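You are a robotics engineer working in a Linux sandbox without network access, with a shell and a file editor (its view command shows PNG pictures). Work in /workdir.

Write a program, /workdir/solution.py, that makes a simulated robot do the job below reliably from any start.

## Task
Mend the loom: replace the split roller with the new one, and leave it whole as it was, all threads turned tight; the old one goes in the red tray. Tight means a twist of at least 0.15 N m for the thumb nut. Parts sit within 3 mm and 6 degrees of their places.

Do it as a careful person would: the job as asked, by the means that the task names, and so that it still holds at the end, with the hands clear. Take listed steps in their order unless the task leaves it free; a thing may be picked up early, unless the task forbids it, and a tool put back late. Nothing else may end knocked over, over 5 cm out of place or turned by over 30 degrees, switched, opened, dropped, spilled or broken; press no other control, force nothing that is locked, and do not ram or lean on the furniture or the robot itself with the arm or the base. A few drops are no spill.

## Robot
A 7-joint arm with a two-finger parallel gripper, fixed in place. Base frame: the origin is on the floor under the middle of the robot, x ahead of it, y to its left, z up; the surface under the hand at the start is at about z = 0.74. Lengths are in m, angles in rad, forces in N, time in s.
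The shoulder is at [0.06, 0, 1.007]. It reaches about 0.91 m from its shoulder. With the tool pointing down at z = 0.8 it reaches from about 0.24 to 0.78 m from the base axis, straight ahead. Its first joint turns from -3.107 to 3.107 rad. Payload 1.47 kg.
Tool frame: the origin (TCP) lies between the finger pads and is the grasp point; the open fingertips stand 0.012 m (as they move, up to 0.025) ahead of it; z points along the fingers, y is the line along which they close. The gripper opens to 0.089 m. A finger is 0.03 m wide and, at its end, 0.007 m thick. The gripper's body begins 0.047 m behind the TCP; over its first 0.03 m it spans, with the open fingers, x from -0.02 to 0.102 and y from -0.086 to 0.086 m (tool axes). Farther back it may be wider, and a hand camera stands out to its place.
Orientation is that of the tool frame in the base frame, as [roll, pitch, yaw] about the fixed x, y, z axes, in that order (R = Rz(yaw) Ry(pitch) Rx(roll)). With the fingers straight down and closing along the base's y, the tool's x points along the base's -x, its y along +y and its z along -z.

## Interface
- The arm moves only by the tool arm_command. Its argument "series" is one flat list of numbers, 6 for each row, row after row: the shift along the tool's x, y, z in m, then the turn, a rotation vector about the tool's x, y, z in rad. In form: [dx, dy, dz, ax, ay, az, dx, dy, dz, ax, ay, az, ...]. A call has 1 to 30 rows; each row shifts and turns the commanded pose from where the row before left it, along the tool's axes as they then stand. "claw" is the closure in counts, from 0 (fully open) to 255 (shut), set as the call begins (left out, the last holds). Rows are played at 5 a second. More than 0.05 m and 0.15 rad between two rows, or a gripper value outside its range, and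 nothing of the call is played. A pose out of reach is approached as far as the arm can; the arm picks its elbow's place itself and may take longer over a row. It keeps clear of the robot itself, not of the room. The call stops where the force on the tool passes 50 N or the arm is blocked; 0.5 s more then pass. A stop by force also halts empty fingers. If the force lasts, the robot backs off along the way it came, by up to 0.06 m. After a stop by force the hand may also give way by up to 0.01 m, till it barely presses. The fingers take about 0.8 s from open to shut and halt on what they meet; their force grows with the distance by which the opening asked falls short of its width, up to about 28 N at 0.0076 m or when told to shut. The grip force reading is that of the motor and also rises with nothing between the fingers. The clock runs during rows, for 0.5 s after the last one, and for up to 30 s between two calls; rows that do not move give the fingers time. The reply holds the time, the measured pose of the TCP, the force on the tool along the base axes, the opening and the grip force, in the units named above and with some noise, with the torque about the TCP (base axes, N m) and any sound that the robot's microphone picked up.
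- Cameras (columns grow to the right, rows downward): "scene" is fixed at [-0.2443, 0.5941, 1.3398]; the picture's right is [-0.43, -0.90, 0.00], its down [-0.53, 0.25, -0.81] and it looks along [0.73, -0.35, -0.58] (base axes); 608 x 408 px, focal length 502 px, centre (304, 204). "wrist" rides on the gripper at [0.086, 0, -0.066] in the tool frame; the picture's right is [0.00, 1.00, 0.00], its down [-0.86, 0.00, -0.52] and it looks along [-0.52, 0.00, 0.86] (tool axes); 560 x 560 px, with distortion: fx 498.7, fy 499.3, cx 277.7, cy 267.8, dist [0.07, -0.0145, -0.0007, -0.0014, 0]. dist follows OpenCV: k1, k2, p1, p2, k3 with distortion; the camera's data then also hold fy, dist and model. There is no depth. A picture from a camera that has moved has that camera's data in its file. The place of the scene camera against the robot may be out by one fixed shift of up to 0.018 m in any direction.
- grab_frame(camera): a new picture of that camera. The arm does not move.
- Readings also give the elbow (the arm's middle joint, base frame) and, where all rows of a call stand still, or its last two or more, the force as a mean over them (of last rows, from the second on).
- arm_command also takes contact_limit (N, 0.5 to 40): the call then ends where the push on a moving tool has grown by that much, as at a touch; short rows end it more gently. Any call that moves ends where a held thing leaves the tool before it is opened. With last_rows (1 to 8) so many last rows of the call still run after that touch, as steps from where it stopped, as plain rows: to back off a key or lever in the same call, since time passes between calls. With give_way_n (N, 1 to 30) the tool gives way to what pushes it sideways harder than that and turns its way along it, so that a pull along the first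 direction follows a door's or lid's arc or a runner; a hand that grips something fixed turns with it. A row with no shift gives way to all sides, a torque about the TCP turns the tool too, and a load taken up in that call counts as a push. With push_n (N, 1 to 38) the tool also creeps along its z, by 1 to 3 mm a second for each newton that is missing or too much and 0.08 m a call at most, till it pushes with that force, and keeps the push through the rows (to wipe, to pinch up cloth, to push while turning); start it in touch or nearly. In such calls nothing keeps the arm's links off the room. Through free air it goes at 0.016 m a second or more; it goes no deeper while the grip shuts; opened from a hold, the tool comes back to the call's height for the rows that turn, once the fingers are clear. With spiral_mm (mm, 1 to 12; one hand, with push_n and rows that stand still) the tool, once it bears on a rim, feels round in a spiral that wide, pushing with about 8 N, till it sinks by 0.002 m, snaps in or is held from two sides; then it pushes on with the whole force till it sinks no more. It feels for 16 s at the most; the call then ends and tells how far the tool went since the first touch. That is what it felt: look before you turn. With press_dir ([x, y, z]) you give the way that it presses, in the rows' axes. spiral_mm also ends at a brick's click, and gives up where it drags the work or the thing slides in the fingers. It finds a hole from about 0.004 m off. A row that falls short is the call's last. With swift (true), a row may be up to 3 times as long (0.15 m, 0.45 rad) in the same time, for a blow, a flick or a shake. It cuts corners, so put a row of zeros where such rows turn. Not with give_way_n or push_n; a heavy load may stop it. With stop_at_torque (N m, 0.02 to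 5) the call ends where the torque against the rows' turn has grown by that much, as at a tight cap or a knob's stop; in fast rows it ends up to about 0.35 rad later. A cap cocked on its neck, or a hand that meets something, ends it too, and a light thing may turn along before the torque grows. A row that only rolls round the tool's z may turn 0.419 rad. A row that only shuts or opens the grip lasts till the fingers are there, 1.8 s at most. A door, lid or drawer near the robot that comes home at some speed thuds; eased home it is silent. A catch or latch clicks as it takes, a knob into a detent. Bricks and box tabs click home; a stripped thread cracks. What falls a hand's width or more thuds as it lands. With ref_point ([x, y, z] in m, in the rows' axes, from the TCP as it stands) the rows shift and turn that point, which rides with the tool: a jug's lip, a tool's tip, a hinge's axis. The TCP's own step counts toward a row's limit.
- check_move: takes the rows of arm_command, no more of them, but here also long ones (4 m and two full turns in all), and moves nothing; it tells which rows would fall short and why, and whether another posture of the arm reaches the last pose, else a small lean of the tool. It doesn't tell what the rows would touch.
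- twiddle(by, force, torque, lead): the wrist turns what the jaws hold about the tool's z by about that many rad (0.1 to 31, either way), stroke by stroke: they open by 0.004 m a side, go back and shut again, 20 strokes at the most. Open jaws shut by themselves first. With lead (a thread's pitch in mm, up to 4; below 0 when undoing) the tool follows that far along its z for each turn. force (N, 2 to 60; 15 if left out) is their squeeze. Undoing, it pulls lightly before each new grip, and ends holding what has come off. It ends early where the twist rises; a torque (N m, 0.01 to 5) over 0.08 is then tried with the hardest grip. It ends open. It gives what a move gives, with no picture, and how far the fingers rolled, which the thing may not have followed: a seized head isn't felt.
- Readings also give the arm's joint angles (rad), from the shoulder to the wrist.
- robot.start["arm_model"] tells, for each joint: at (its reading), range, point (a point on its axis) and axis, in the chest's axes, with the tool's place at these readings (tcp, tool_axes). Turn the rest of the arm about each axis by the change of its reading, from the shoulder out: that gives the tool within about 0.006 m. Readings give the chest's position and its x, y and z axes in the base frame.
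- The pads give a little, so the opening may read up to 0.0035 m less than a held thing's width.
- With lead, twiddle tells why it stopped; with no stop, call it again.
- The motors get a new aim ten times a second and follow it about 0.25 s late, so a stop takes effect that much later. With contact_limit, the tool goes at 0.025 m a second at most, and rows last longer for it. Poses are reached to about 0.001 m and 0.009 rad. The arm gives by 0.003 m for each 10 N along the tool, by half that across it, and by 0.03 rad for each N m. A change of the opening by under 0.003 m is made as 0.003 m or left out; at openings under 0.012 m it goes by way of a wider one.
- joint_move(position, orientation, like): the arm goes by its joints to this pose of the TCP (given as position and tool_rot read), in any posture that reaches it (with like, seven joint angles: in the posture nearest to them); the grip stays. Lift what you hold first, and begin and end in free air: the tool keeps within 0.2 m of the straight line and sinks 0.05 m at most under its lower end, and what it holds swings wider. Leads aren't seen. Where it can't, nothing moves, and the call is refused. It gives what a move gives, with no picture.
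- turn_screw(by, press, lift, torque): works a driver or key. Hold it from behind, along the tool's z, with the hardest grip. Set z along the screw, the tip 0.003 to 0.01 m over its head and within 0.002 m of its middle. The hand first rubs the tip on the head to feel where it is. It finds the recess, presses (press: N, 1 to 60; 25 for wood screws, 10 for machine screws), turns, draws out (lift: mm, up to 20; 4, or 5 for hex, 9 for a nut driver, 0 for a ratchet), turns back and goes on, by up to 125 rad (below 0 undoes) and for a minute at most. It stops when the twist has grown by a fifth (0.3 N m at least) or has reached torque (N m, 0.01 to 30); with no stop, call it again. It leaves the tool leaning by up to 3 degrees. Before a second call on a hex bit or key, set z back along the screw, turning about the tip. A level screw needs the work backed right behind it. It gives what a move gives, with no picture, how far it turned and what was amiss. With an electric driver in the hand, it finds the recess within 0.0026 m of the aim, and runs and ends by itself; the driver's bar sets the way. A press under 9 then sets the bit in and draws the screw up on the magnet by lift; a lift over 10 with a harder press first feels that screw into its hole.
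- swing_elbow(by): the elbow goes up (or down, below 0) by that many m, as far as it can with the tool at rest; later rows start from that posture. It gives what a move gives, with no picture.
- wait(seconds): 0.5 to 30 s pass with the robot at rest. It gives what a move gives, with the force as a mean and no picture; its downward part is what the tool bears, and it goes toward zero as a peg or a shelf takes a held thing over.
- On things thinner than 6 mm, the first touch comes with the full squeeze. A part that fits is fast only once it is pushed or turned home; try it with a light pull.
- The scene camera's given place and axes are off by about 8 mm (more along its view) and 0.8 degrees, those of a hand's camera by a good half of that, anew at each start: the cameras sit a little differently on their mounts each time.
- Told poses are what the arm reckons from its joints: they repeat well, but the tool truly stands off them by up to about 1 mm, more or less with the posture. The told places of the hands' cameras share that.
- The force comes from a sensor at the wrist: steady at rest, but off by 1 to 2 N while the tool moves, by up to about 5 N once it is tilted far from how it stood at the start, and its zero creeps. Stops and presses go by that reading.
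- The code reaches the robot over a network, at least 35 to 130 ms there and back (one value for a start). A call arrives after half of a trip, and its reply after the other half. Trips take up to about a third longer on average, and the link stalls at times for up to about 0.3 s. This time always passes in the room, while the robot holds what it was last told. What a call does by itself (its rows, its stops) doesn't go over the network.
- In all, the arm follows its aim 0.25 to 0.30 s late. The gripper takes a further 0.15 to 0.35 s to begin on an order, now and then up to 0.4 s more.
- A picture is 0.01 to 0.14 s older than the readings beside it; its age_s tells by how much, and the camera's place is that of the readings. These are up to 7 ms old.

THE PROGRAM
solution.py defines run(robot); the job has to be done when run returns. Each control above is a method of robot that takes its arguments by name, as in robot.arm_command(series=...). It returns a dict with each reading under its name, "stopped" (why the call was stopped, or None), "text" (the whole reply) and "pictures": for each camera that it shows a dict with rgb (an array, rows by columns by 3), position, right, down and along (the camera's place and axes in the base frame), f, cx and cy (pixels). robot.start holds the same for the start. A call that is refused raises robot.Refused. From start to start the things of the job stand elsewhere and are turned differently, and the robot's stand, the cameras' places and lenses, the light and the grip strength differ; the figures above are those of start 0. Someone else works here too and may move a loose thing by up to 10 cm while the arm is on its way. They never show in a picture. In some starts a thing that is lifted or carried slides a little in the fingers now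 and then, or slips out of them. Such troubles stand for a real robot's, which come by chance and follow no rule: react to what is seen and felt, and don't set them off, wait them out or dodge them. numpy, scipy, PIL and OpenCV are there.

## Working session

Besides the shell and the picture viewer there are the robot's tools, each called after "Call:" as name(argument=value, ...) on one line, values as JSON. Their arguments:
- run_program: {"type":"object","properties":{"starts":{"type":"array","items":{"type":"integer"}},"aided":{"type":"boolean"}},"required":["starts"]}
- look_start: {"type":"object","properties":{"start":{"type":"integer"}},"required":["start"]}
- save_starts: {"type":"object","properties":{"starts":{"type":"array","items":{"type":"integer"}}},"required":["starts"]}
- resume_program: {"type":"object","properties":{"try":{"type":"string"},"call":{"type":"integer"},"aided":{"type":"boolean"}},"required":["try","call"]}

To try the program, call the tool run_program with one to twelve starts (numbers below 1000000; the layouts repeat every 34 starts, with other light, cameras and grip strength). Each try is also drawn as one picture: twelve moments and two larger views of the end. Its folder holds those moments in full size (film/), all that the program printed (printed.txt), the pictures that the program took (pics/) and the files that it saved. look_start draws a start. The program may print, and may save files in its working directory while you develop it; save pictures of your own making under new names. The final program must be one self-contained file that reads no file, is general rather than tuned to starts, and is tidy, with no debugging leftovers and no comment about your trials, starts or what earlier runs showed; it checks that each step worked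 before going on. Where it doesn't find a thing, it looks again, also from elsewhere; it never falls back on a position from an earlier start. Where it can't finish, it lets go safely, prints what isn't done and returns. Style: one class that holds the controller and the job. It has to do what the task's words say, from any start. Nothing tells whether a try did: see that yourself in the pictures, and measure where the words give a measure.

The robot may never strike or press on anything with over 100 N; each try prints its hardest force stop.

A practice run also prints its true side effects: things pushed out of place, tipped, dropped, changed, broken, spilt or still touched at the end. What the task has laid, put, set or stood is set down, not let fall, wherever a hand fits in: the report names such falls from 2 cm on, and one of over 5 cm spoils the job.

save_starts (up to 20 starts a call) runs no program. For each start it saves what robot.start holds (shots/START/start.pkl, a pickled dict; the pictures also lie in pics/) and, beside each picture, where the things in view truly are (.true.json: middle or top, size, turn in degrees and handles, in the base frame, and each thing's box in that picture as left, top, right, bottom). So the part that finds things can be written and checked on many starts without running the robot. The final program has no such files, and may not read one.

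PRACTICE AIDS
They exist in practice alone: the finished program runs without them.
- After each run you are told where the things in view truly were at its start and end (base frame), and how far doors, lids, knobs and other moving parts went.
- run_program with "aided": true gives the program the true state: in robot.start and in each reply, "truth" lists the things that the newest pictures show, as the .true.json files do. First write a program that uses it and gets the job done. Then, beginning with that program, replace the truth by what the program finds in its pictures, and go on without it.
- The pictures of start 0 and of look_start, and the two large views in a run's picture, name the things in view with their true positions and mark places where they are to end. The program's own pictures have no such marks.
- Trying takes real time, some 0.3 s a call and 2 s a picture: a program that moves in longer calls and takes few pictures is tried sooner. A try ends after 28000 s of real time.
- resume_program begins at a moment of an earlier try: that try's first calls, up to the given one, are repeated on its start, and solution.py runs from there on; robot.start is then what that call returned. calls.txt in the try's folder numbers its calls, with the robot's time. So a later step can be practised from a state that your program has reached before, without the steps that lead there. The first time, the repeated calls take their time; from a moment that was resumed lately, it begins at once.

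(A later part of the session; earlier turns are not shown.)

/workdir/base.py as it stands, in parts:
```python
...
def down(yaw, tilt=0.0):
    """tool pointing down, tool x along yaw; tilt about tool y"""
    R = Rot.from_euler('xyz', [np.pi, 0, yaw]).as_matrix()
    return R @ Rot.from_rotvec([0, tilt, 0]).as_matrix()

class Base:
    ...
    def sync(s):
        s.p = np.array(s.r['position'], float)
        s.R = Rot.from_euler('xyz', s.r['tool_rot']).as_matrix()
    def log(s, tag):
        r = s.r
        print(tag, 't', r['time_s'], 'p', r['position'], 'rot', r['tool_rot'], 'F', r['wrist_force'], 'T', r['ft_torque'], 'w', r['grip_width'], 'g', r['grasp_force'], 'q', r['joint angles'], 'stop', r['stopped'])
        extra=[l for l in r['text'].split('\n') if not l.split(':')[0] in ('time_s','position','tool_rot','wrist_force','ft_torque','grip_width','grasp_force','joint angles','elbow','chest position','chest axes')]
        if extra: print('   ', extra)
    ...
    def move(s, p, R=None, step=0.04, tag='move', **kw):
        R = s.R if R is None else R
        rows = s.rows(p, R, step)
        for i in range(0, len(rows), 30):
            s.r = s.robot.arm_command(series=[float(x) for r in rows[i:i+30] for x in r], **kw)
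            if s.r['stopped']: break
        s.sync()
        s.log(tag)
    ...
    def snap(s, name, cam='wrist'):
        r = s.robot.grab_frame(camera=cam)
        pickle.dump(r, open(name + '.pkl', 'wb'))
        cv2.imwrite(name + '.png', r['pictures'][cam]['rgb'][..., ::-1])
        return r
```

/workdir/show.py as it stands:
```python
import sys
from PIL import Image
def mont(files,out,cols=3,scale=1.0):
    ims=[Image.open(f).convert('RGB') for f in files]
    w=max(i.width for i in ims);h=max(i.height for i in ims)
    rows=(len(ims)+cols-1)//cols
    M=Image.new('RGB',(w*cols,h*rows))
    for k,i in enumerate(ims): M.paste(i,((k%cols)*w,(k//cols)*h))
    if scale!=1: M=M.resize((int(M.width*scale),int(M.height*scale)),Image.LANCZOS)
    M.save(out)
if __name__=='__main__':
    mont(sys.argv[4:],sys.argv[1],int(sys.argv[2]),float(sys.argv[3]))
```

```bash
cd /workdir; ls runs/003_start0 runs/003_start0/pics; head -c 3500 runs/003_start0/printed.txt | tail -c 2000; cat runs/003_start0/calls.txt | head -5; cd runs/003_start0; D=$(dirname $(find . -name leaf.png)); python3 ../../show.py ../../view/a.png 3 1.15 $D/{leaf,in_hi,in_lo,top,side_far,out_lo,out_lo2,side_near,side_near2}.png
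```

```text
runs/003_start0:
calls.txt
film
film.png
in_hi.pkl
in_hi.png
in_lo.pkl
in_lo.png
leaf.pkl
leaf.png
out_lo.pkl
out_lo.png
out_lo2.pkl
out_lo2.png
pics
printed.txt
side_far.pkl
side_far.png
side_near.pkl
side_near.png
side_near2.pkl
side_near2.png
solution.py
top.pkl
top.png

runs/003_start0/pics:
000_scene.json
000_scene.png
000_wrist.json
000_wrist.png
003_wrist.json
003_wrist.png
005_wrist.json
005_wrist.png
008_wrist.json
008_wrist.png
010_wrist.json
010_wrist.png
014_wrist.json
014_wrist.png
017_wrist.json
017_wrist.png
020_wrist.json
020_wrist.png
023_wrist.json
023_wrist.png
026_wrist.json
026_wrist.png
 0.835]}, {'name': 'green project board', 'centre': [0.438, 0.339, 0.748], 'size': [0.68, 0.3, 0.016], 'yaw': -45.0, 'tilt': 0, 'foot_top_z': [0.74, 0.756]}, {'name': 'leaflet', 'centre': [0.695, 0.491, 0.873], 'size': [0.42, 0.193, 0.265], 'yaw': -39.0, 'tilt': 0, 'foot_top_z': [0.74, 1.005]}, {'name': 'red tray', 'centre': [0.643, 0.177, 0.763], 'size': [0.1, 0.17, 0.022], 'yaw': -45.0, 'tilt': 0, 'foot_top_z': [0.752, 0.774]}]
move t 0.8 p [0.4198, 0.3306, 1.0651] rot [3.141, 0.002, 3.141] F [0.0, 0.0, 0.0] T [0.0, 0.0, 0.0] w 0.0888 g 0.1 q [0.712, 0.03, 0.033, 1.724, -0.003, 1.384, -2.398] stop None
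    ['mean force: [-0.03, 0.01, 0.01]', "joints allow a turn about the tool's z of: [5.411, -0.524]"]
dict_keys(['stopped', 'text', 'time_s', 'position', 'tool_rot', 'wrist_force', 'mean force', 'ft_torque', 'grip_width', 'grasp_force', 'joint angles', 'elbow', "joints allow a turn about the tool's z of", 'chest position', 'chest axes', 'truth', 'pictures']) dict_keys([])
move t 2.2 p [0.5198, 0.3077, 1.0298] rot [-3.14, 0.297, -2.84] F [0.6, 0.2, -0.3] T [0.0, 0.04, 0.0] w 0.0888 g 0.1 q [0.635, 0.04, -0.014, 1.904, -0.117, 0.92, -2.763] stop None
    ["joints allow a turn about the tool's z of: [5.76, -0.175]"]
move t 4.6 p [0.5205, 0.3071, 0.9506] rot [-3.141, -0.002, 2.355] F [0.1, -0.2, -0.1] T [0.03, 0.02, 0.0] w 0.0888 g 0.0 q [0.637, 0.293, -0.056, 1.716, 0.019, 1.134, -1.78] stop None
    ["joints allow a turn about the tool's z of: [5.411, -1.222]"]
move t 5.7 p [0.5194, 0.3078, 0.8852] rot [3.135, 0.002, 2.358] F [0.1, -0.2, 0.2] T [0.04, 0.0, 0.0] w 0.0888 g 0.1 q [0.63, 0.351, -0.044, 1.829, 0.017, 0.955, -1.778] stop None
    ["joints allow a turn about the tool's z of: [5.411, -1.396]"]
move t 7.2 p [0.5684, 0.2582, 0.9495] rot [-3.137, -0.538, 2.351] F [0.1, -0.1, 0.1] T [0.0, 0.02, -0.01] w 0.0888 g 0.0 q [0.3, 0.562, -0.03, 1.354, 0.476, 1.52, -2.176] stop None
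    ["joints allow a turn about the tool's z of: [5.411, -0.873]"]
move t 9.2 p [0.5352,1 0.8 s arm_command
2 2.2 s arm_command
3 2.2 s grab_frame
4 4.6 s arm_command
5 4.7 s grab_frame
```

View /workdir/view/a.png

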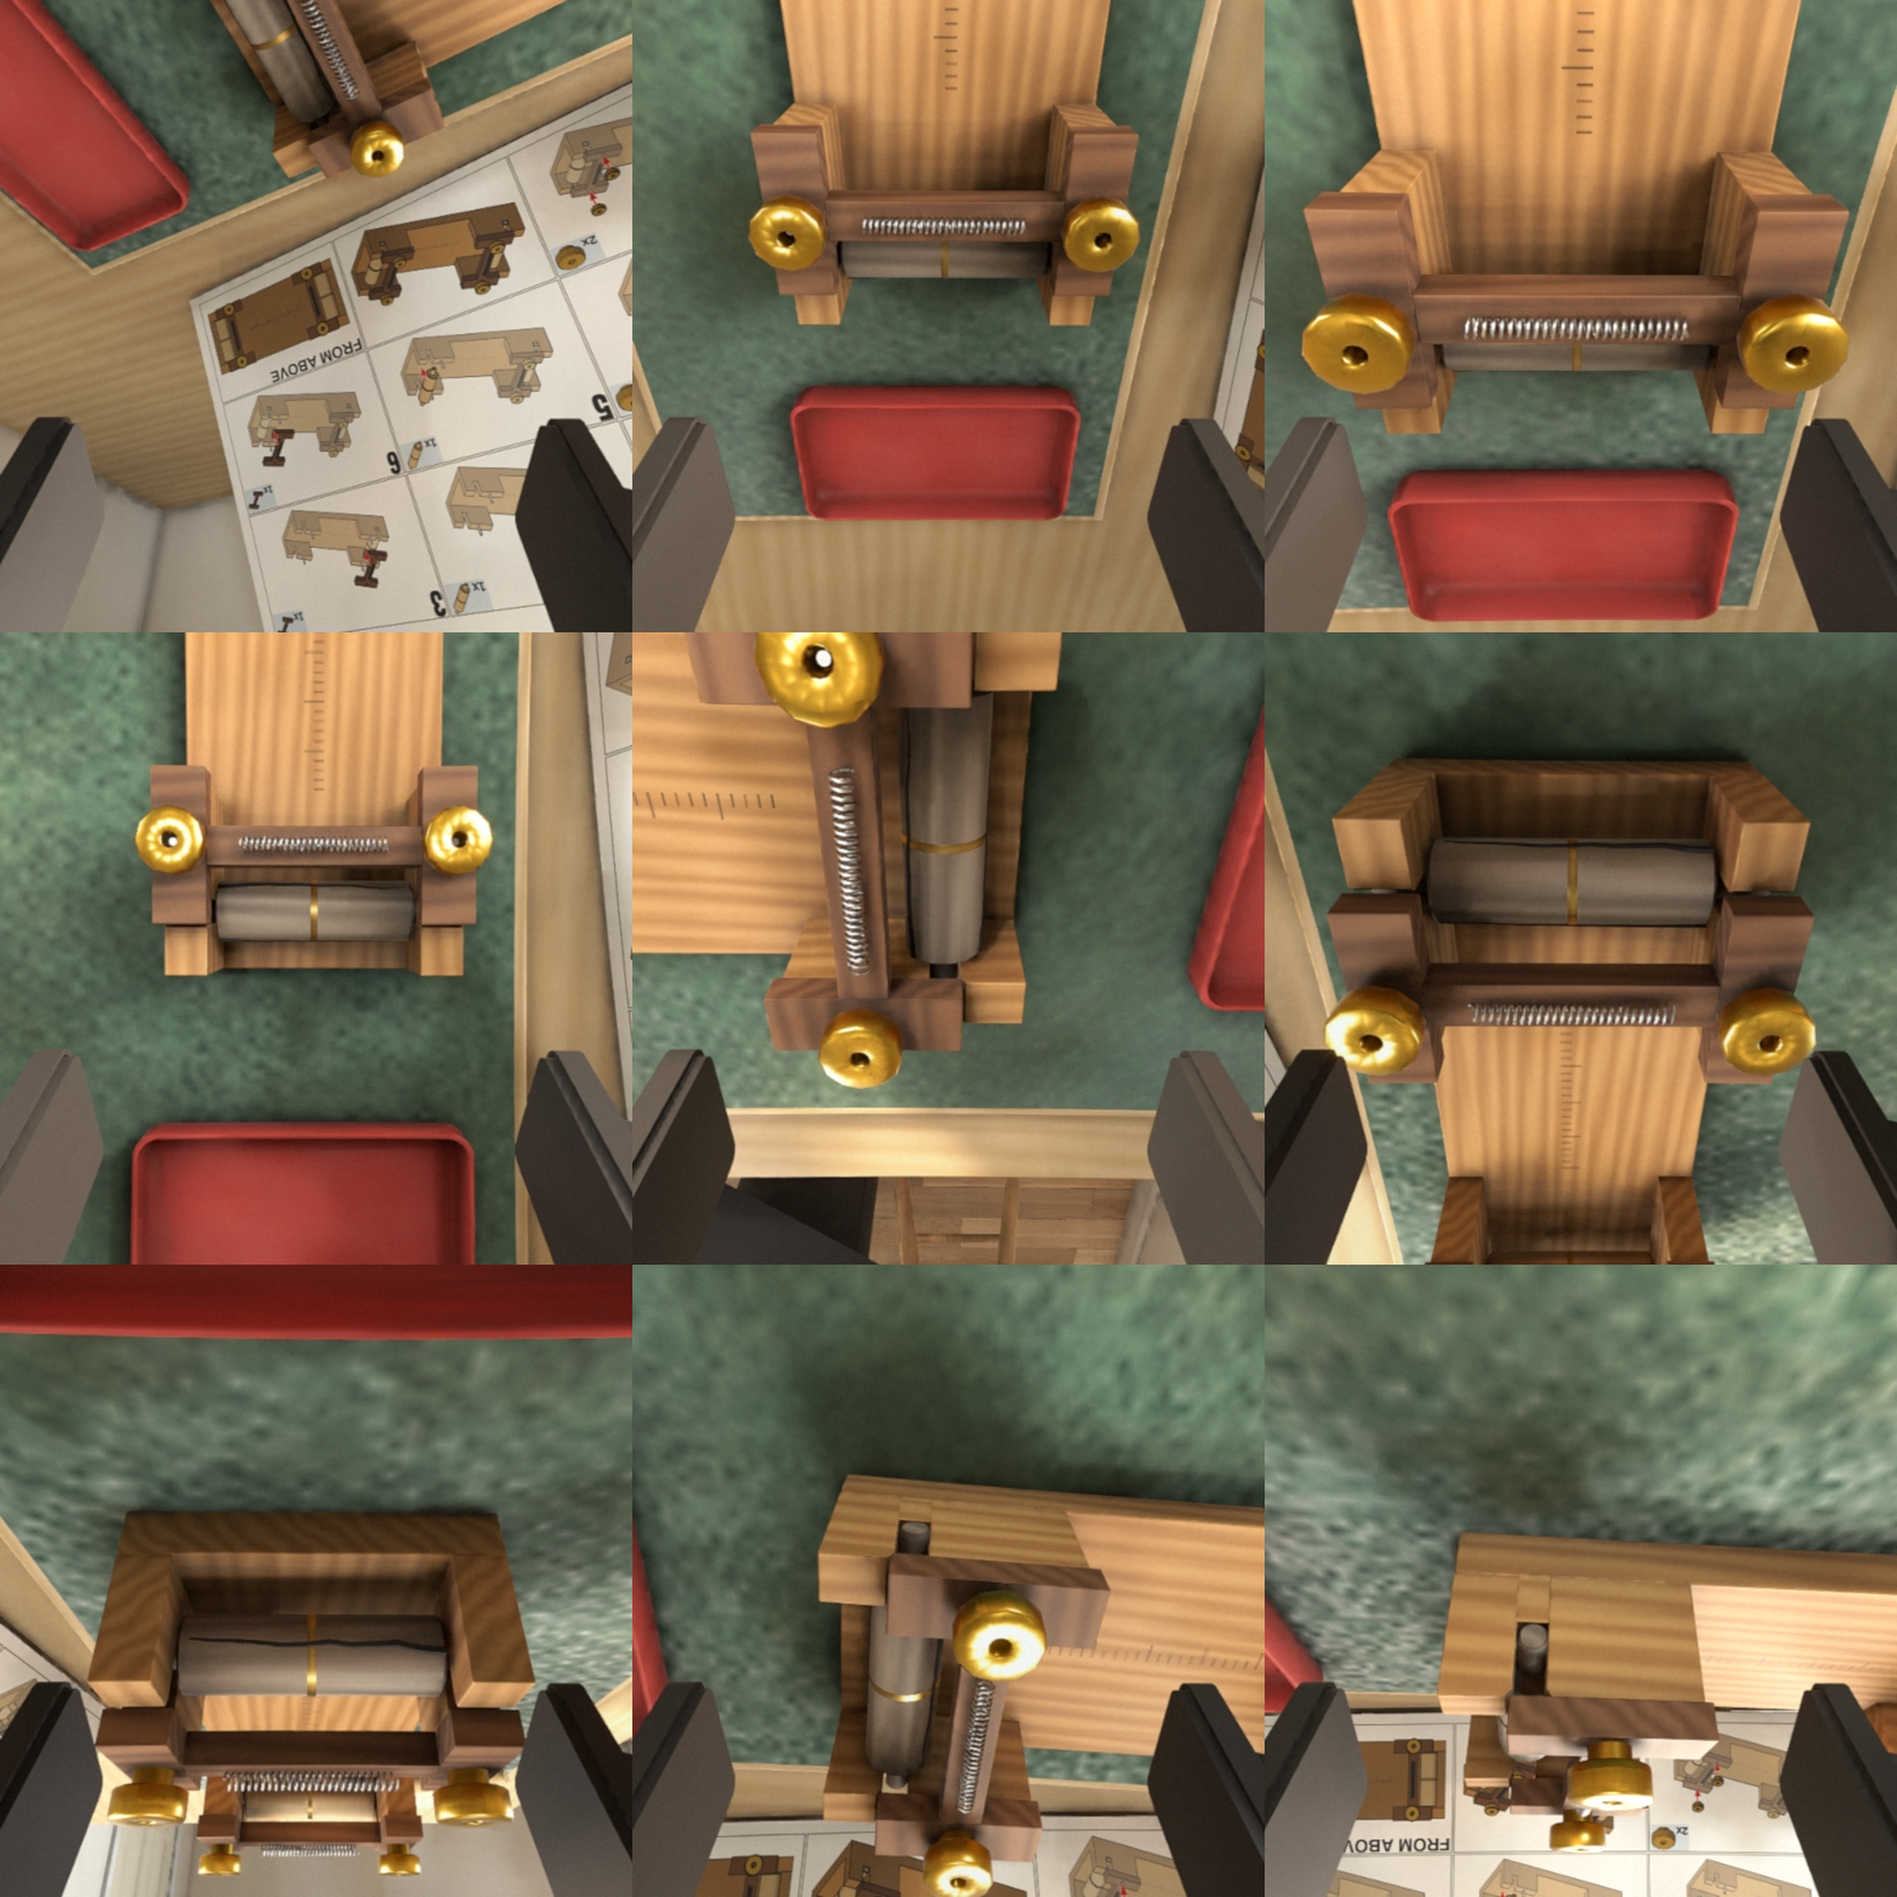

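```bash
cd /workdir; cat > vis.py <<'E'
import numpy as np, cv2, pickle, json
from scipy.spatial.transform import Rotation as Rot
from scipy.optimize import least_squares
class Cam:
    def __init__(s, pic, d=np.zeros(6)):
        s.rgb = pic['rgb']
        s.R0 = Rot.from_matrix(np.array([pic['right'], pic['down'], pic['along']]).T).as_matrix()
        s.p0 = np.array(pic['position'], float)
        s.K = np.array([[pic['f'],0,pic['cx']],[0,pic.get('fy',pic['f']),pic['cy']],[0,0,1.]])
        s.dist = np.array(pic.get('dist', np.zeros(5)), float)
        s.set(d)
    def set(s, d):
        s.R = s.R0 @ Rot.from_rotvec(d[3:]).as_matrix(); s.p = s.p0 + s.R0 @ d[:3]
    def norm(s, uv):
        return cv2.undistortPoints(np.asarray(uv, float).reshape(-1,1,2), s.K, s.dist).reshape(-1,2)
    def rays(s, uv):
        n = s.norm(uv); return np.c_[n, np.ones(len(n))] @ s.R.T
    def proj(s, P):
        X = (np.asarray(P, float).reshape(-1,3) - s.p) @ s.R
        return cv2.projectPoints(X, np.zeros(3), np.zeros(3), s.K, s.dist)[0].reshape(-1,2)
    def plane(s, uv, z):
        r = s.rays(uv); return s.p + r * ((z - s.p[2]) / r[:,2])[:,None]
def load(f, d=np.zeros(6)):
    return Cam(pickle.load(open(f,'rb'))['pictures']['wrist'], d)
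def calib(cams, verbose=True):
    sift = cv2.SIFT_create(contrastThreshold=0.01)
    F = [sift.detectAndCompute(cv2.cvtColor(c.rgb, cv2.COLOR_RGB2GRAY), None) for c in cams]
    M = []
    for i in range(len(cams)):
        for j in range(i):
            m = [a for a,b in cv2.BFMatcher().knnMatch(F[i][1], F[j][1], k=2) if a.distance < 0.75*b.distance]
            if len(m) < 5: continue
            a = np.array([F[i][0][x.queryIdx].pt for x in m]); b = np.array([F[j][0][x.trainIdx].pt for x in m])
            k = np.linalg.norm(a-b,axis=1) > 5
            if k.sum()<5: continue
            M.append((i,j,np.c_[cams[i].norm(a[k]),np.ones(k.sum())],np.c_[cams[j].norm(b[k]),np.ones(k.sum())]))
    def res(d):
        for c in cams: c.set(d)
        out=[]
        for i,j,a,b in M:
            ra=a@cams[i].R.T; rb=b@cams[j].R.T; t=cams[j].p-cams[i].p
            n=np.cross(t,ra); n/=np.linalg.norm(n,axis=1)[:,None]
            out.append(500*np.sum(n*rb,1)/np.linalg.norm(rb,axis=1))
        return np.concatenate(out)
    d=np.zeros(6)
    for sc in (5,2,0.7): d=least_squares(res,d,loss='cauchy',f_scale=sc,x_scale=0.01).x
    r=res(d)
    if verbose: print('n',len(r),'inl',(abs(r)<1.5).sum(),'med',np.median(abs(r)),'d mm',np.round(d[:3]*1000,2),'deg',np.round(np.degrees(d[3:]),2))
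    return d
E
cat > m1.py <<'E'
from vis import *
names='leaf in_hi in_lo top side_far out_lo out_lo2 side_near side_near2'.split()
C={n:load(f'runs/003_start0/{n}.pkl') for n in names}
d=calib(list(C.values()))
np.save('d003.npy',d)
c = np.array([0.449, 0.378, 0]); a = np.radians(-45)
U = np.array([np.cos(a), np.sin(a), 0]); V = np.array([-np.sin(a), np.cos(a), 0]); Z = np.array([0,0,1.])
W=lambda P: c+np.asarray(P)@np.array([U,V,Z])
def box(u0,u1,v0,v1,z0,z1):
    E=[]
    for v in(v0,v1):
        for z in(z0,z1): E.append(((u0,v,z),(u1,v,z)))
    for u in(u0,u1):
        for z in(z0,z1): E.append(((u,v0,z),(u,v1,z)))
        for v in(v0,v1): E.append(((u,v,z0),(u,v,z1)))
    return [np.linspace(a,b,8) for a,b in E]
def circ(u,v,z,r): t=np.linspace(0,2*np.pi,25); return [np.c_[u+r*np.cos(t),v+r*np.sin(t),z+0*t]]
def circv(u,v,z,r): t=np.linspace(0,2*np.pi,25); return [np.c_[u+r*np.cos(t),v+0*t,z+r*np.sin(t)]]
L=box(-148,148,-64,64,752,768)
for s in(-1,1):
    L+=box(62,114,s*46,s*64,768,814)+box(126,148,s*46,s*64,768,814)
    L+=box(62,126,s*44,s*66,814,826)
    L+=circ(94,s*55,842,13)+circ(94,s*55,832,13)+circ(94,s*55,826,7)+circ(94,s*55,842,3)
    L+=circv(120,s*44,793,14)+circv(120,s*64,793,5)
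L+=box(87,101,-44,44,814,826)
ims=[]
for n in ['in_lo','top','out_lo2','side_near2']:
    S=1.7
    im=cv2.resize(C[n].rgb,None,fx=S,fy=S,interpolation=cv2.INTER_CUBIC)[...,::-1].copy()
    for l in L:
        P=W(l/1000)
        if ((P-C[n].p)@C[n].R[:,2]).min()<0.03: continue
        q=C[n].proj(P)
        if abs(q).max()>1200: continue
        cv2.polylines(im,[np.int32(((q+.5)*S-.5)*16)],False,(255,255,0),1,cv2.LINE_AA,4)
    ims.append(im)
cv2.imwrite('view/a.png',np.vstack([np.hstack(ims[:2]),np.hstack(ims[2:])]))
E
python3 m1.py
```

```text
n 1816 inl 542 med 29.88191879650448 d mm [ 0.94 -1.11 -7.27] deg [-0.31  0.11 -0.11]
```

View /workdir/view/a.png

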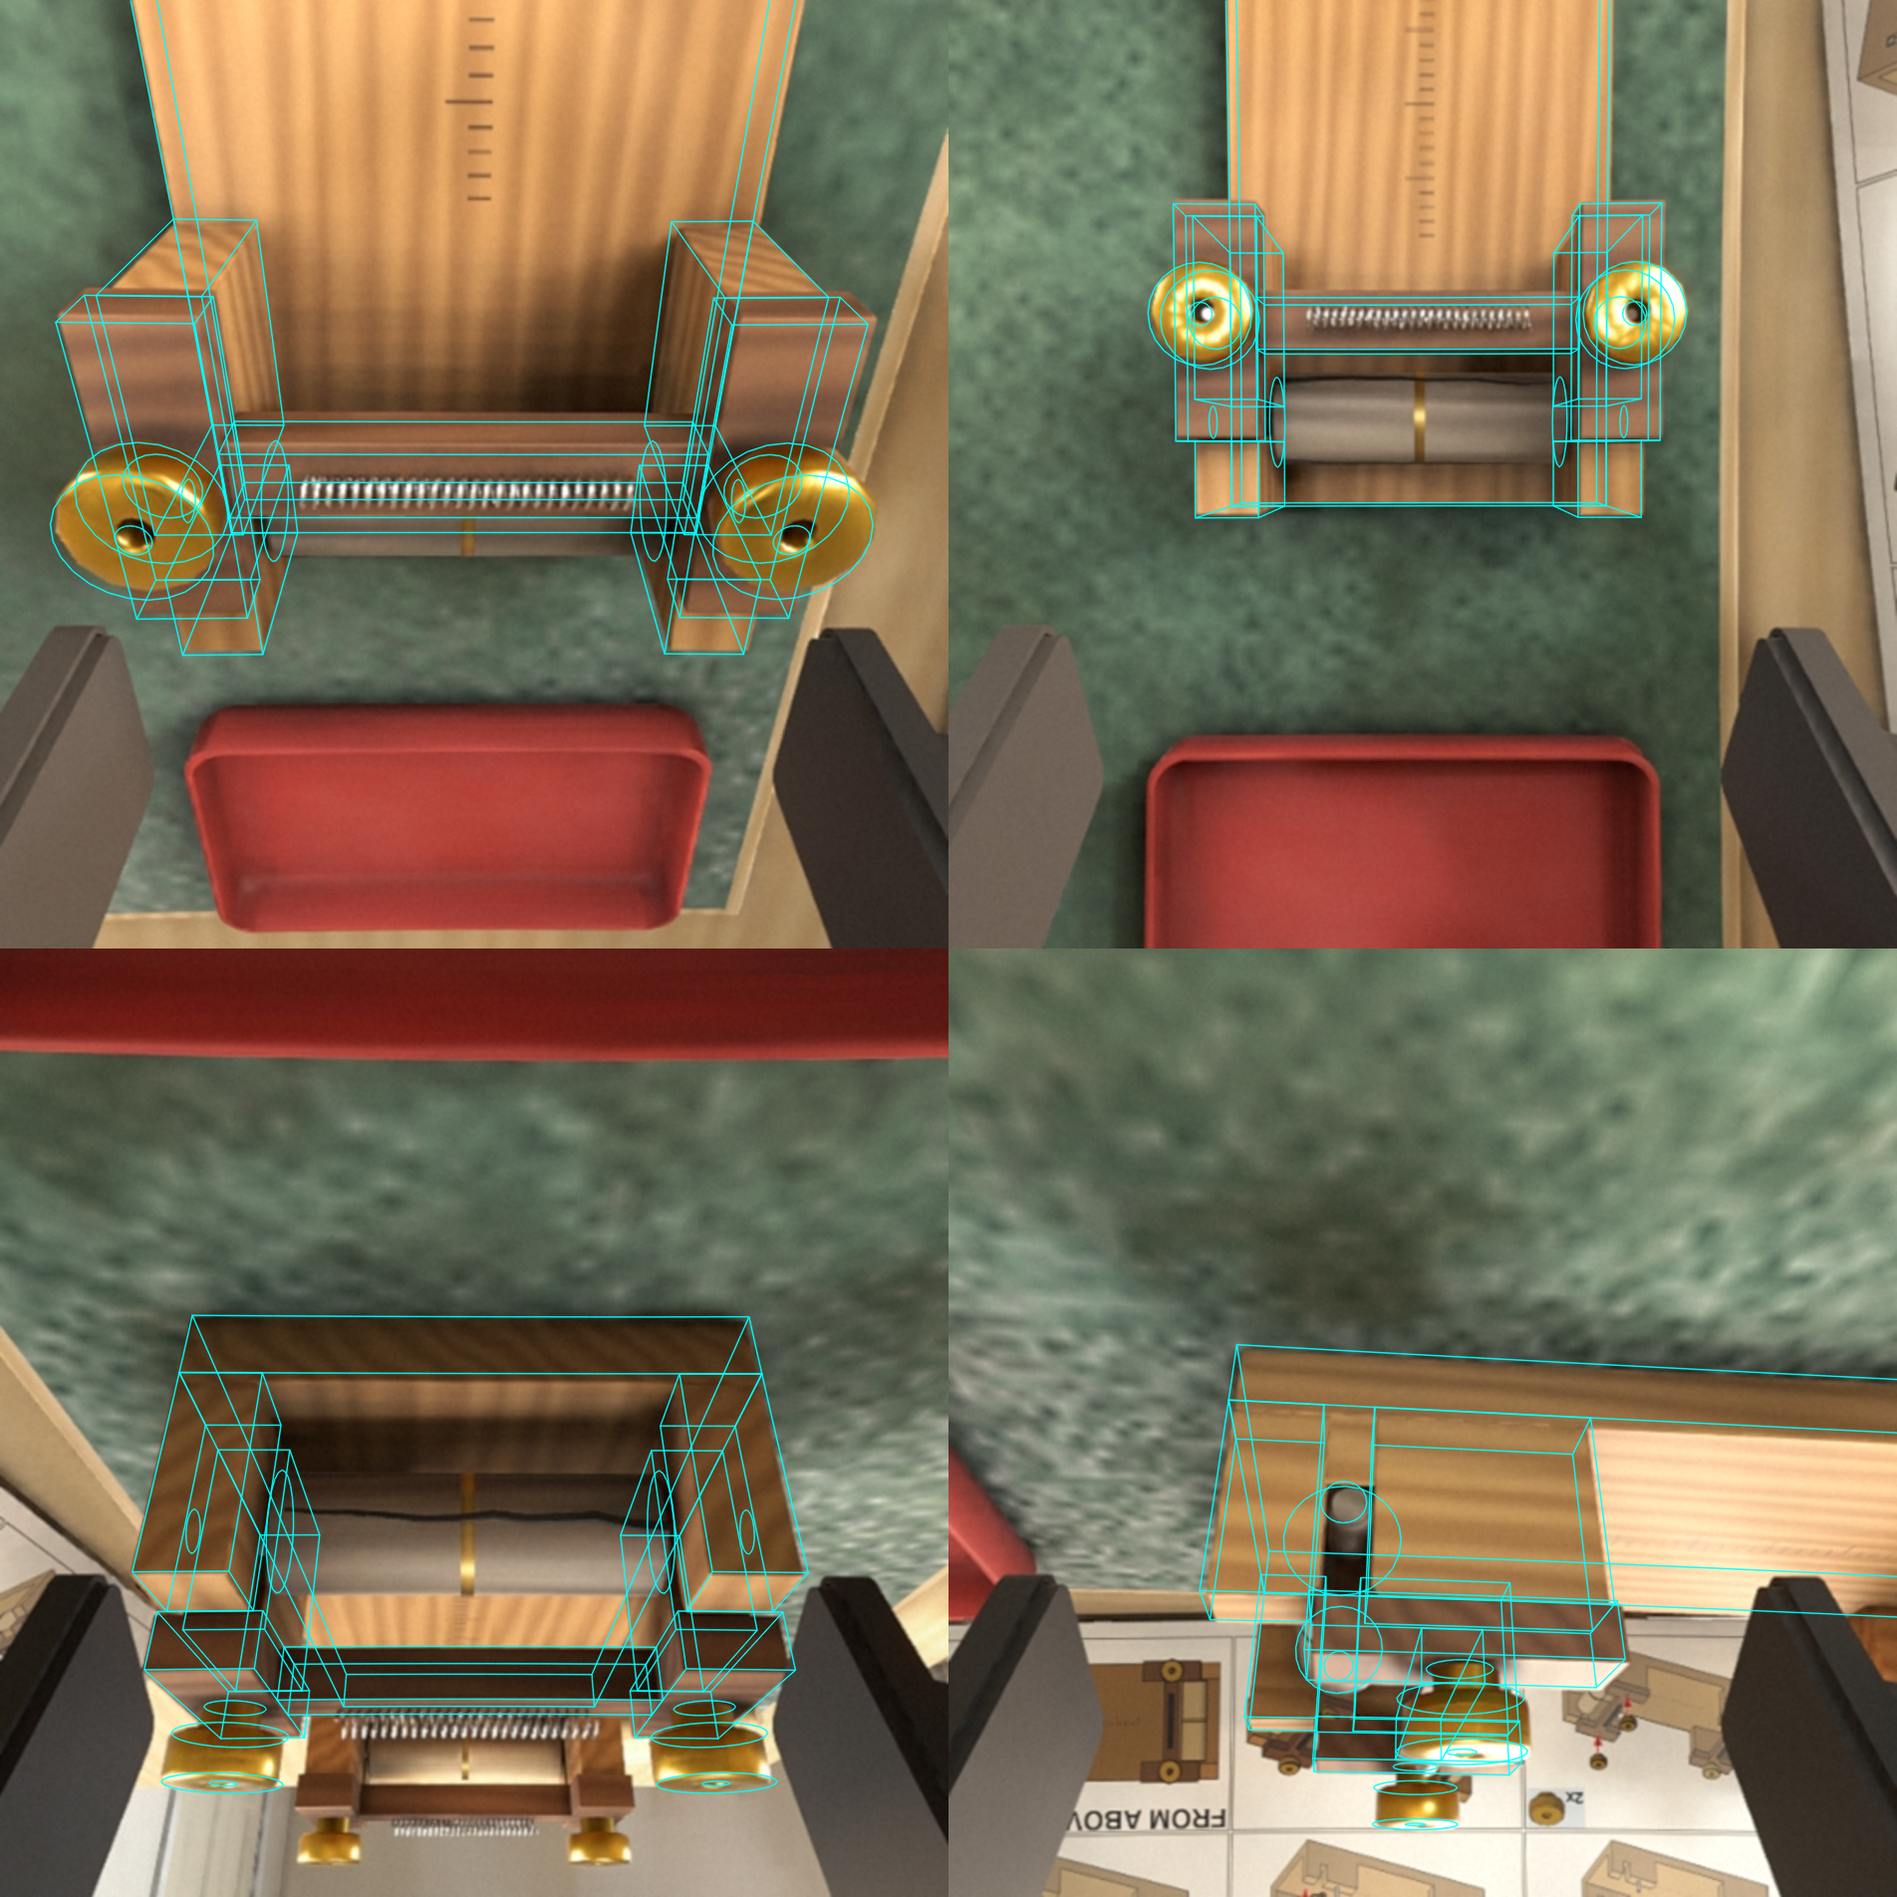

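```bash
cd /workdir; sed -i "s/'chest position','chest axes')\]/'chest position','chest axes', \"joints allow a turn about the tool's z of\")]/" base.py
cat > ex2.py <<'E'
def run(robot):
    b = Base(robot)
    c = np.array([0.449, 0.3783, 0]); a = np.radians(-45)
    U = np.array([np.cos(a), np.sin(a), 0]); V = np.array([-np.sin(a), np.cos(a), 0]); Z = np.array([0,0,1.])
    W = lambda u, v, z: c + u*U + v*V + z*Z
    R = down(np.radians(135))
    b.move(W(0.094,-0.055,0.95), R)
    for k in (60, 100, 130, 160, 190, 220, 255, 140):
        b.r = robot.arm_command(series=[0]*12, claw=k); print(k, b.r['grip_width'], b.r['grasp_force'], b.r['time_s'])
        if k in (255,160): b.snap('claw%d'%k)
    b.move(W(0.1,-0.12,0.85), R)
    b.move(W(0.1,-0.12,0.79), R)
    b.move(W(0.1,-0.12,0.76), R, step=0.002, contact_limit=3, tag='touch')
    b.move(W(0.1,-0.12,0.89), R)
    b.move(W(0.094,-0.055,0.89), R)
    b.move(W(0.094,-0.055,0.859), R, contact_limit=5, tag='nut')
    b.snap('n0')
    b.r = robot.arm_command(series=[0]*12, claw=255); b.log('grip')
    b.snap('n1')
    for i in range(4):
        b.r = robot.twiddle(by=-12.5, lead=-1.0, torque=0.5); b.sync(); b.log('twiddle'); 
        r=b.snap('t%d'%i)
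        print([t for t in r['truth'] if t['name']=='thumb nut'])
        if b.r['grasp_force']>3: break
E
cat base.py ex2.py > solution.py
```

```text
(no output)
```

Call:
run_program(starts=[0], aided=true)

```text
start 0: the program ran to its end; ended at 261 s after 28 calls; force stops 0; side effects: none; picture: runs/004_start0/film.png
truly, at the start (base frame, m): roller middle [0.364, 0.463, 0.793], turned 45.0 degrees; spring bar middle [0.383, 0.445, 0.823], turned -45.0 degrees; roller middle [0.212, 0.455, 0.766], turned -89.0 degrees; spring bar middle [0.515, 0.312, 0.823], turned -45.0 degrees; thumb nut middle [0.344, 0.406, 0.834], turned -45.0 degrees; thumb nut middle [0.421, 0.484, 0.834], turned -45.0 degrees; thumb nut middle [0.477, 0.273, 0.834], turned -45.0 degrees; thumb nut middle [0.554, 0.351, 0.834], turned -45.0 degrees; split roller middle [0.534, 0.294, 0.793], turned 45.0 degrees; scrap tray top [0.643, 0.177, 0.756], turned -45.0 degrees; loom frame middle [0.449, 0.378, 0.793], turned -45.0 degrees; green project board middle [0.438, 0.339, 0.748], turned -45.0 degrees; leaflet middle [0.695, 0.491, 0.873], turned -39.0 degrees; red tray middle [0.643, 0.177, 0.763], turned -45.0 degrees
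truly, at the end (base frame, m): roller middle [0.363, 0.464, 0.793], turned 45.0 degrees; spring bar middle [0.382, 0.445, 0.823], turned -45.0 degrees; roller middle [0.212, 0.455, 0.766], turned -89.0 degrees; spring bar middle [0.514, 0.311, 0.823], turned -45.0 degrees; thumb nut middle [0.343, 0.406, 0.834], turned -45.0 degrees; thumb nut middle [0.421, 0.484, 0.834], turned -45.0 degrees; thumb nut middle [0.474, 0.272, 0.84], turned -131.0 degrees; thumb nut middle [0.553, 0.349, 0.834], turned -45.0 degrees; split roller middle [0.532, 0.293, 0.793], turned 45.0 degrees; green project board middle [0.438, 0.339, 0.748], turned -45.0 degrees; loom frame middle [0.448, 0.378, 0.793], turned -45.0 degrees; red tray middle [0.643, 0.177, 0.763], turned -45.0 degrees; leaflet middle [0.695, 0.491, 0.873], turned -39.0 degrees
, 0.278, 0.557, 2.049, -0.178, 0.89, -1.52] stop None
    ['mean force: [0.34, 0.01, 0.0]', 'fingers rolled: -12.497', 'strokes: 6']
[{'name': 'thumb nut', 'centre': [0.343, 0.407, 0.834], 'size': [0.026, 0.026, 0.016], 'yaw': -45.0, 'tilt': 0, 'foot_top_z': [0.826, 0.842]}, {'name': 'thumb nut', 'centre': [0.421, 0.484, 0.834], 'size': [0.026, 0.026, 0.016], 'yaw': -45.0, 'tilt': 0, 'foot_top_z': [0.826, 0.842]}, {'name': 'thumb nut', 'centre': [0.475, 0.273, 0.838], 'size': [0.026, 0.026, 0.016], 'yaw': -51.0, 'tilt': 0, 'foot_top_z': [0.83, 0.846]}, {'name': 'thumb nut', 'centre': [0.553, 0.35, 0.834], 'size': [0.026, 0.026, 0.016], 'yaw': -45.0, 'tilt': 0, 'foot_top_z': [0.826, 0.842]}]
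twiddle t 204.2 p [0.4764, 0.2725, 0.8649] rot [-3.098, -0.005, 2.161] F [0.7, 0.1, 0.3] T [-0.01, 0.11, -0.01] w 0.0392 g 0.1 q [-0.068, 0.311, 0.688, 2.028, -0.237, 0.929, -1.412] stop None
    ['mean force: [0.66, 0.11, 0.27]', 'fingers rolled: -12.497', 'strokes: 6']
[{'name': 'thumb nut', 'centre': [0.343, 0.406, 0.834], 'size': [0.026, 0.026, 0.016], 'yaw': -45.0, 'tilt': 0, 'foot_top_z': [0.826, 0.842]}, {'name': 'thumb nut', 'centre': [0.421, 0.484, 0.834], 'size': [0.026, 0.026, 0.016], 'yaw': -45.0, 'tilt': 0, 'foot_top_z': [0.826, 0.842]}, {'name': 'thumb nut', 'centre': [0.474, 0.272, 0.84], 'size': [0.026, 0.026, 0.016], 'yaw': -54.0, 'tilt': 0, 'foot_top_z': [0.832, 0.848]}, {'name': 'thumb nut', 'centre': [0.553, 0.349, 0.834], 'size': [0.026, 0.026, 0.016], 'yaw': -45.0, 'tilt': 0, 'foot_top_z': [0.826, 0.842]}]
twiddle t 260.5 p [0.4759, 0.2731, 0.8677] rot [-3.103, 0.019, 1.503] F [0.8, -0.1, 0.2] T [0.02, 0.12, -0.01] w 0.0396 g 0.1 q [0.098, 0.271, 0.51, 2.032, -0.154, 0.92, -0.813] stop it turns too hard, or the strokes slip, at about 0.47 N m
    ['mean force: [0.79, -0.07, 0.12]', 'fingers rolled: -8.081', 'strokes: 6', 'stopped: it turns too hard, or the strokes slip, at about 0.47 N m']
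[{'name': 'thumb nut', 'centre': [0.343, 0.406, 0.834], 'size': [0.026, 0.026, 0.016], 'yaw': -45.0, 'tilt': 0, 'foot_top_z': [0.826, 0.842]}, {'name': 'thumb nut', 'centre': [0.421, 0.484, 0.834], 'size': [0.026, 0.026, 0.016], 'yaw': -45.0, 'tilt': 0, 'foot_top_z': [0.826, 0.842]}, {'name': 'thumb nut', 'centre': [0.474, 0.272, 0.84], 'size': [0.026, 0.026, 0.016], 'yaw': -131.0, 'tilt': 0, 'foot_top_z': [0.832, 0.848]}, {'name': 'thumb nut', 'centre': [0.553, 0.349, 0.834], 'size': [0.026, 0.026, 0.016], 'yaw': -45.0, 'tilt': 0, 'foot_top_z': [0.826, 0.842]}]
```

```bash
cd /workdir; cut -c1-260 runs/004_start0/printed.txt | grep -v "^\[{" | head -40; cd runs/004_start0; python3 ../../show.py ../../view/a.png 4 0.8 claw160.png claw255.png n0.png n1.png t0.png t1.png t2.png t3.png
```

```text
move t 1.9 p [0.4771, 0.2726, 0.9492] rot [3.141, 0.002, 2.354] F [0.0, 0.1, 0.0] T [-0.01, 0.01, 0.01] w 0.0888 g 0.0 q [0.627, 0.11, -0.049, 1.962, 0.005, 1.07, -1.778] stop None
60 0.068 0.0 3.3
100 0.054 0.1 4.7
130 0.044 0.0 6.1
160 0.0328 0.1 7.5
190 0.0228 0.0 8.9
220 0.012 0.1 10.3
255 0.0 22.5 11.7
140 0.04 0.1 13.7
move t 15.0 p [0.4344, 0.2224, 0.8512] rot [3.142, 0.0, 2.361] F [0.0, -0.2, 0.2] T [0.02, 0.02, 0.01] w 0.04 g 0.2 q [0.593, 0.059, -0.056, 2.335, 0.003, 0.747, -1.829] stop None
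move t 16.0 p [0.4379, 0.2256, 0.8045] rot [3.075, 0.0, 2.36] F [-9.5, -6.0, 27.1] T [1.33, -1.22, 0.17] w 0.0396 g 0.1 q [0.574, 0.15, -0.038, 2.407, 0.045, 0.52, -1.864] stop None
touch t 17.0 p [0.4382, 0.2261, 0.8043] rot [3.06, 0.0, 2.361] F [-0.2, -0.6, 0.1] T [0.07, -0.03, 0.0] w 0.0396 g 0.0 q [0.567, 0.143, -0.033, 2.423, 0.054, 0.496, -1.873] stop stopped in row 2: the force on the tool changed by as much as was asked; the comma
    ["stopped in row 2: the force on the tool changed by as much as was asked; the commanded pose now lies on the row's line, as far along as the tool got"]
move t 18.2 p [0.4354, 0.2227, 0.8893] rot [-3.135, 0.003, 2.353] F [-0.2, -0.2, 0.0] T [0.04, -0.03, -0.01] w 0.04 g 0.0 q [0.567, -0.005, -0.03, 2.283, -0.007, 0.869, -1.81] stop None
move t 19.3 p [0.4762, 0.2742, 0.8899] rot [-3.138, 0.0, 2.361] F [0.0, 0.0, -0.1] T [0.0, 0.0, 0.0] w 0.04 g 0.1 q [0.585, 0.183, -0.002, 2.047, 0.0, 0.915, -1.78] stop None
nut t 21.1 p [0.4768, 0.2721, 0.8594] rot [-3.14, -0.002, 2.353] F [0.0, -0.3, 0.2] T [0.04, 0.0, 0.0] w 0.04 g 0.1 q [0.578, 0.229, 0.0, 2.084, 0.002, 0.831, -1.775] stop None
grip t 22.8 p [0.4772, 0.2726, 0.8599] rot [3.141, 0.0, 2.353] F [-0.5, -0.3, 2.6] T [0.04, -0.01, 0.0] w 0.026 g 27.6 q [0.579, 0.229, 0.0, 2.082, 0.002, 0.831, -1.775] stop None
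    ['mean force: [0.13, 0.02, 1.13]']
twiddle t 82.5 p [0.4771, 0.2732, 0.8615] rot [-3.131, -0.009, 2.292] F [0.2, 0.0, 0.2] T [0.01, 0.02, 0.0] w 0.0388 g 0.0 q [0.279, 0.244, 0.312, 2.066, -0.089, 0.855, -1.649] stop None
    ['mean force: [0.14, 0.04, -0.15]', 'fingers rolled: -12.497', 'strokes: 5']
twiddle t 143.1 p [0.4763, 0.2731, 0.8636] rot [-3.115, -0.009, 2.227] F [0.3, -0.1, -0.2] T [0.01, 0.05, -0.01] w 0.0392 g 0.0 q [0.051, 0.278, 0.557, 2.049, -0.178, 0.89, -1.52] stop None
    ['mean force: [0.34, 0.01, 0.0]', 'fingers rolled: -12.497', 'strokes: 6']
twiddle t 204.2 p [0.4764, 0.2725, 0.8649] rot [-3.098, -0.005, 2.161] F [0.7, 0.1, 0.3] T [-0.01, 0.11, -0.01] w 0.0392 g 0.1 q [-0.068, 0.311, 0.688, 2.028, -0.237, 0.929, -1.412] stop None
    ['mean force: [0.66, 0.11, 0.27]', 'fingers rolled: -12.497', 'strokes: 6']
twiddle t 260.5 p [0.4759, 0.2731, 0.8677] rot [-3.103, 0.019, 1.503] F [0.8, -0.1, 0.2] T [0.02, 0.12, -0.01] w 0.0396 g 0.1 q [0.098, 0.271, 0.51, 2.032, -0.154, 0.92, -0.813] stop it turns too hard, or the strokes slip, at about 0.47 N m
    ['mean force: [0.79, -0.07, 0.12]', 'fingers rolled: -8.081', 'strokes: 6', 'stopped: it turns too hard, or the strokes slip, at about 0.47 N m']
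```

View /workdir/view/a.png

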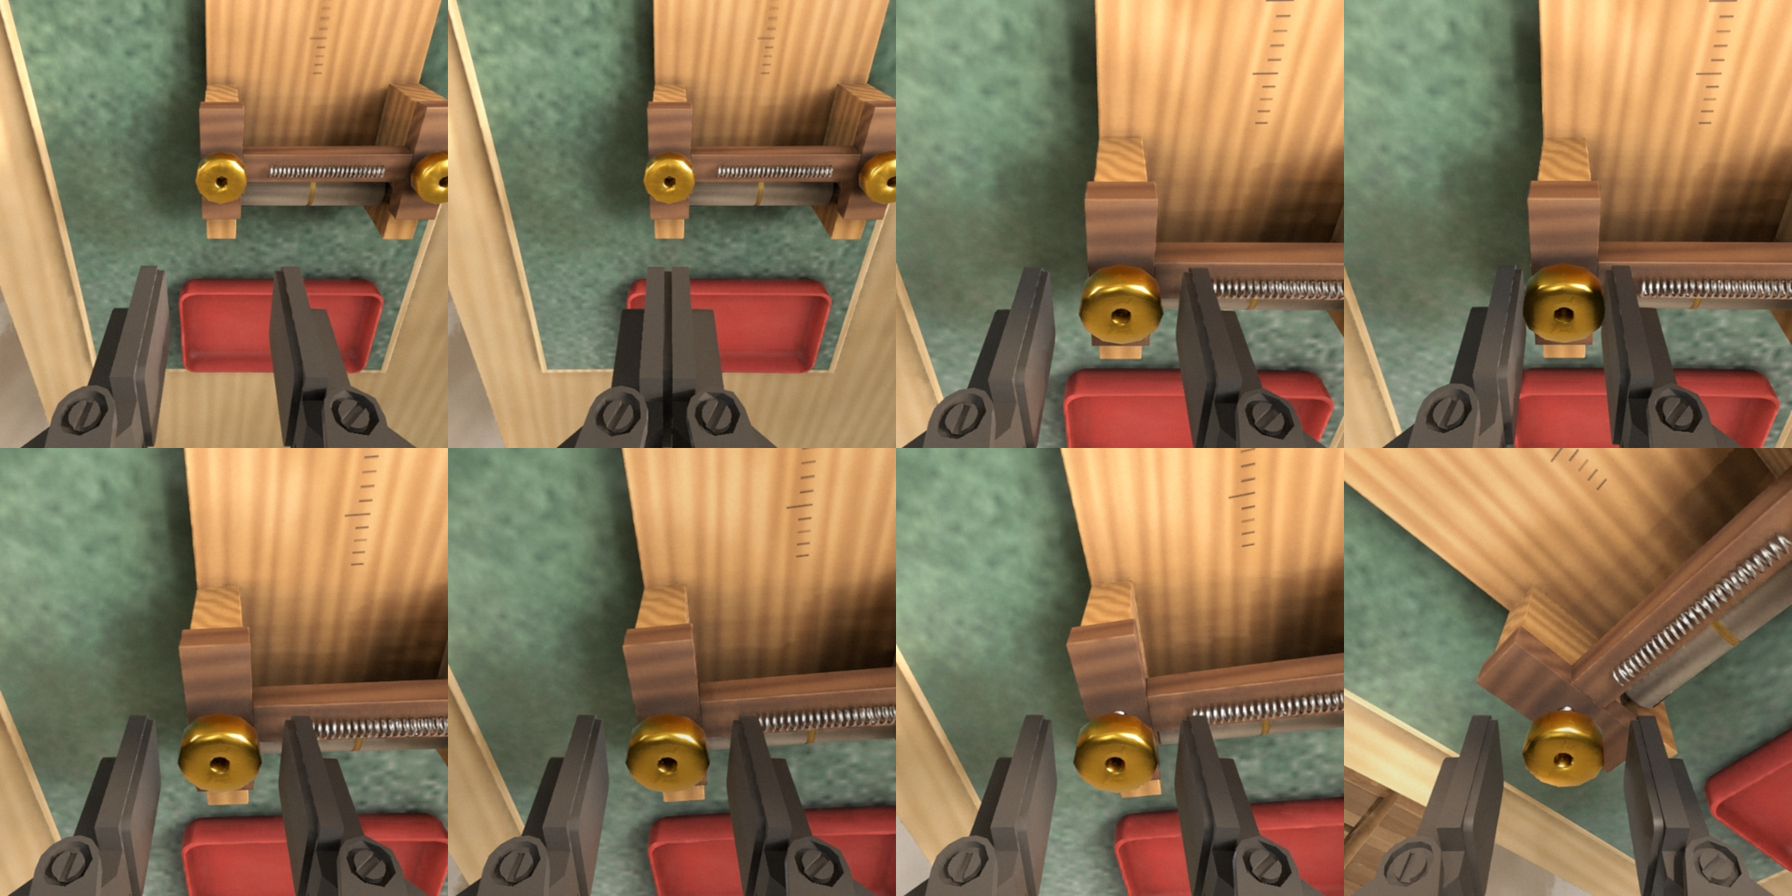

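```bash
cd /workdir; tail -12 runs/004_start0/calls.txt; cat > ex3.py <<'E'
def nut(r): return [(t['centre'],t['yaw'],t['tilt']) for t in r['truth'] if t['name']=='thumb nut' and t['centre'][1]<0.3]
def run(robot):
    b = Base(robot)
    R = down(np.radians(135))
    b.move(np.array([0.474,0.272,0.8655]), R)
    b.r = robot.arm_command(series=[0]*12, claw=255); b.log('grip')
    for i in range(6):
        b.r = robot.arm_command(series=[0,0,-0.001,0,0,0]+[0]*18); b.sync(); b.log('pull')
        if abs(b.r['mean force'][2])>6: break
    print(nut(b.snap('p0')))
    b.r = robot.arm_command(series=[0,0,0.001*(i+1),0,0,0]+[0]*18); b.sync(); b.log('back')
    for k in range(8):
        b.r = robot.arm_command(series=[0,0,-0.0001,0,0,-0.3]*2+[0]*18); b.sync(); b.log('turn')
        print(nut(b.snap('p1')))
E
cat base.py ex3.py > solution.py
```

```text
17 21.1 s arm_command
18 21.2 s grab_frame
19 22.8 s arm_command
20 22.9 s grab_frame
21 82.5 s twiddle
22 82.5 s grab_frame
23 143.1 s twiddle
24 143.1 s grab_frame
25 204.2 s twiddle
26 204.2 s grab_frame
27 260.5 s twiddle
28 260.5 s grab_frame
```

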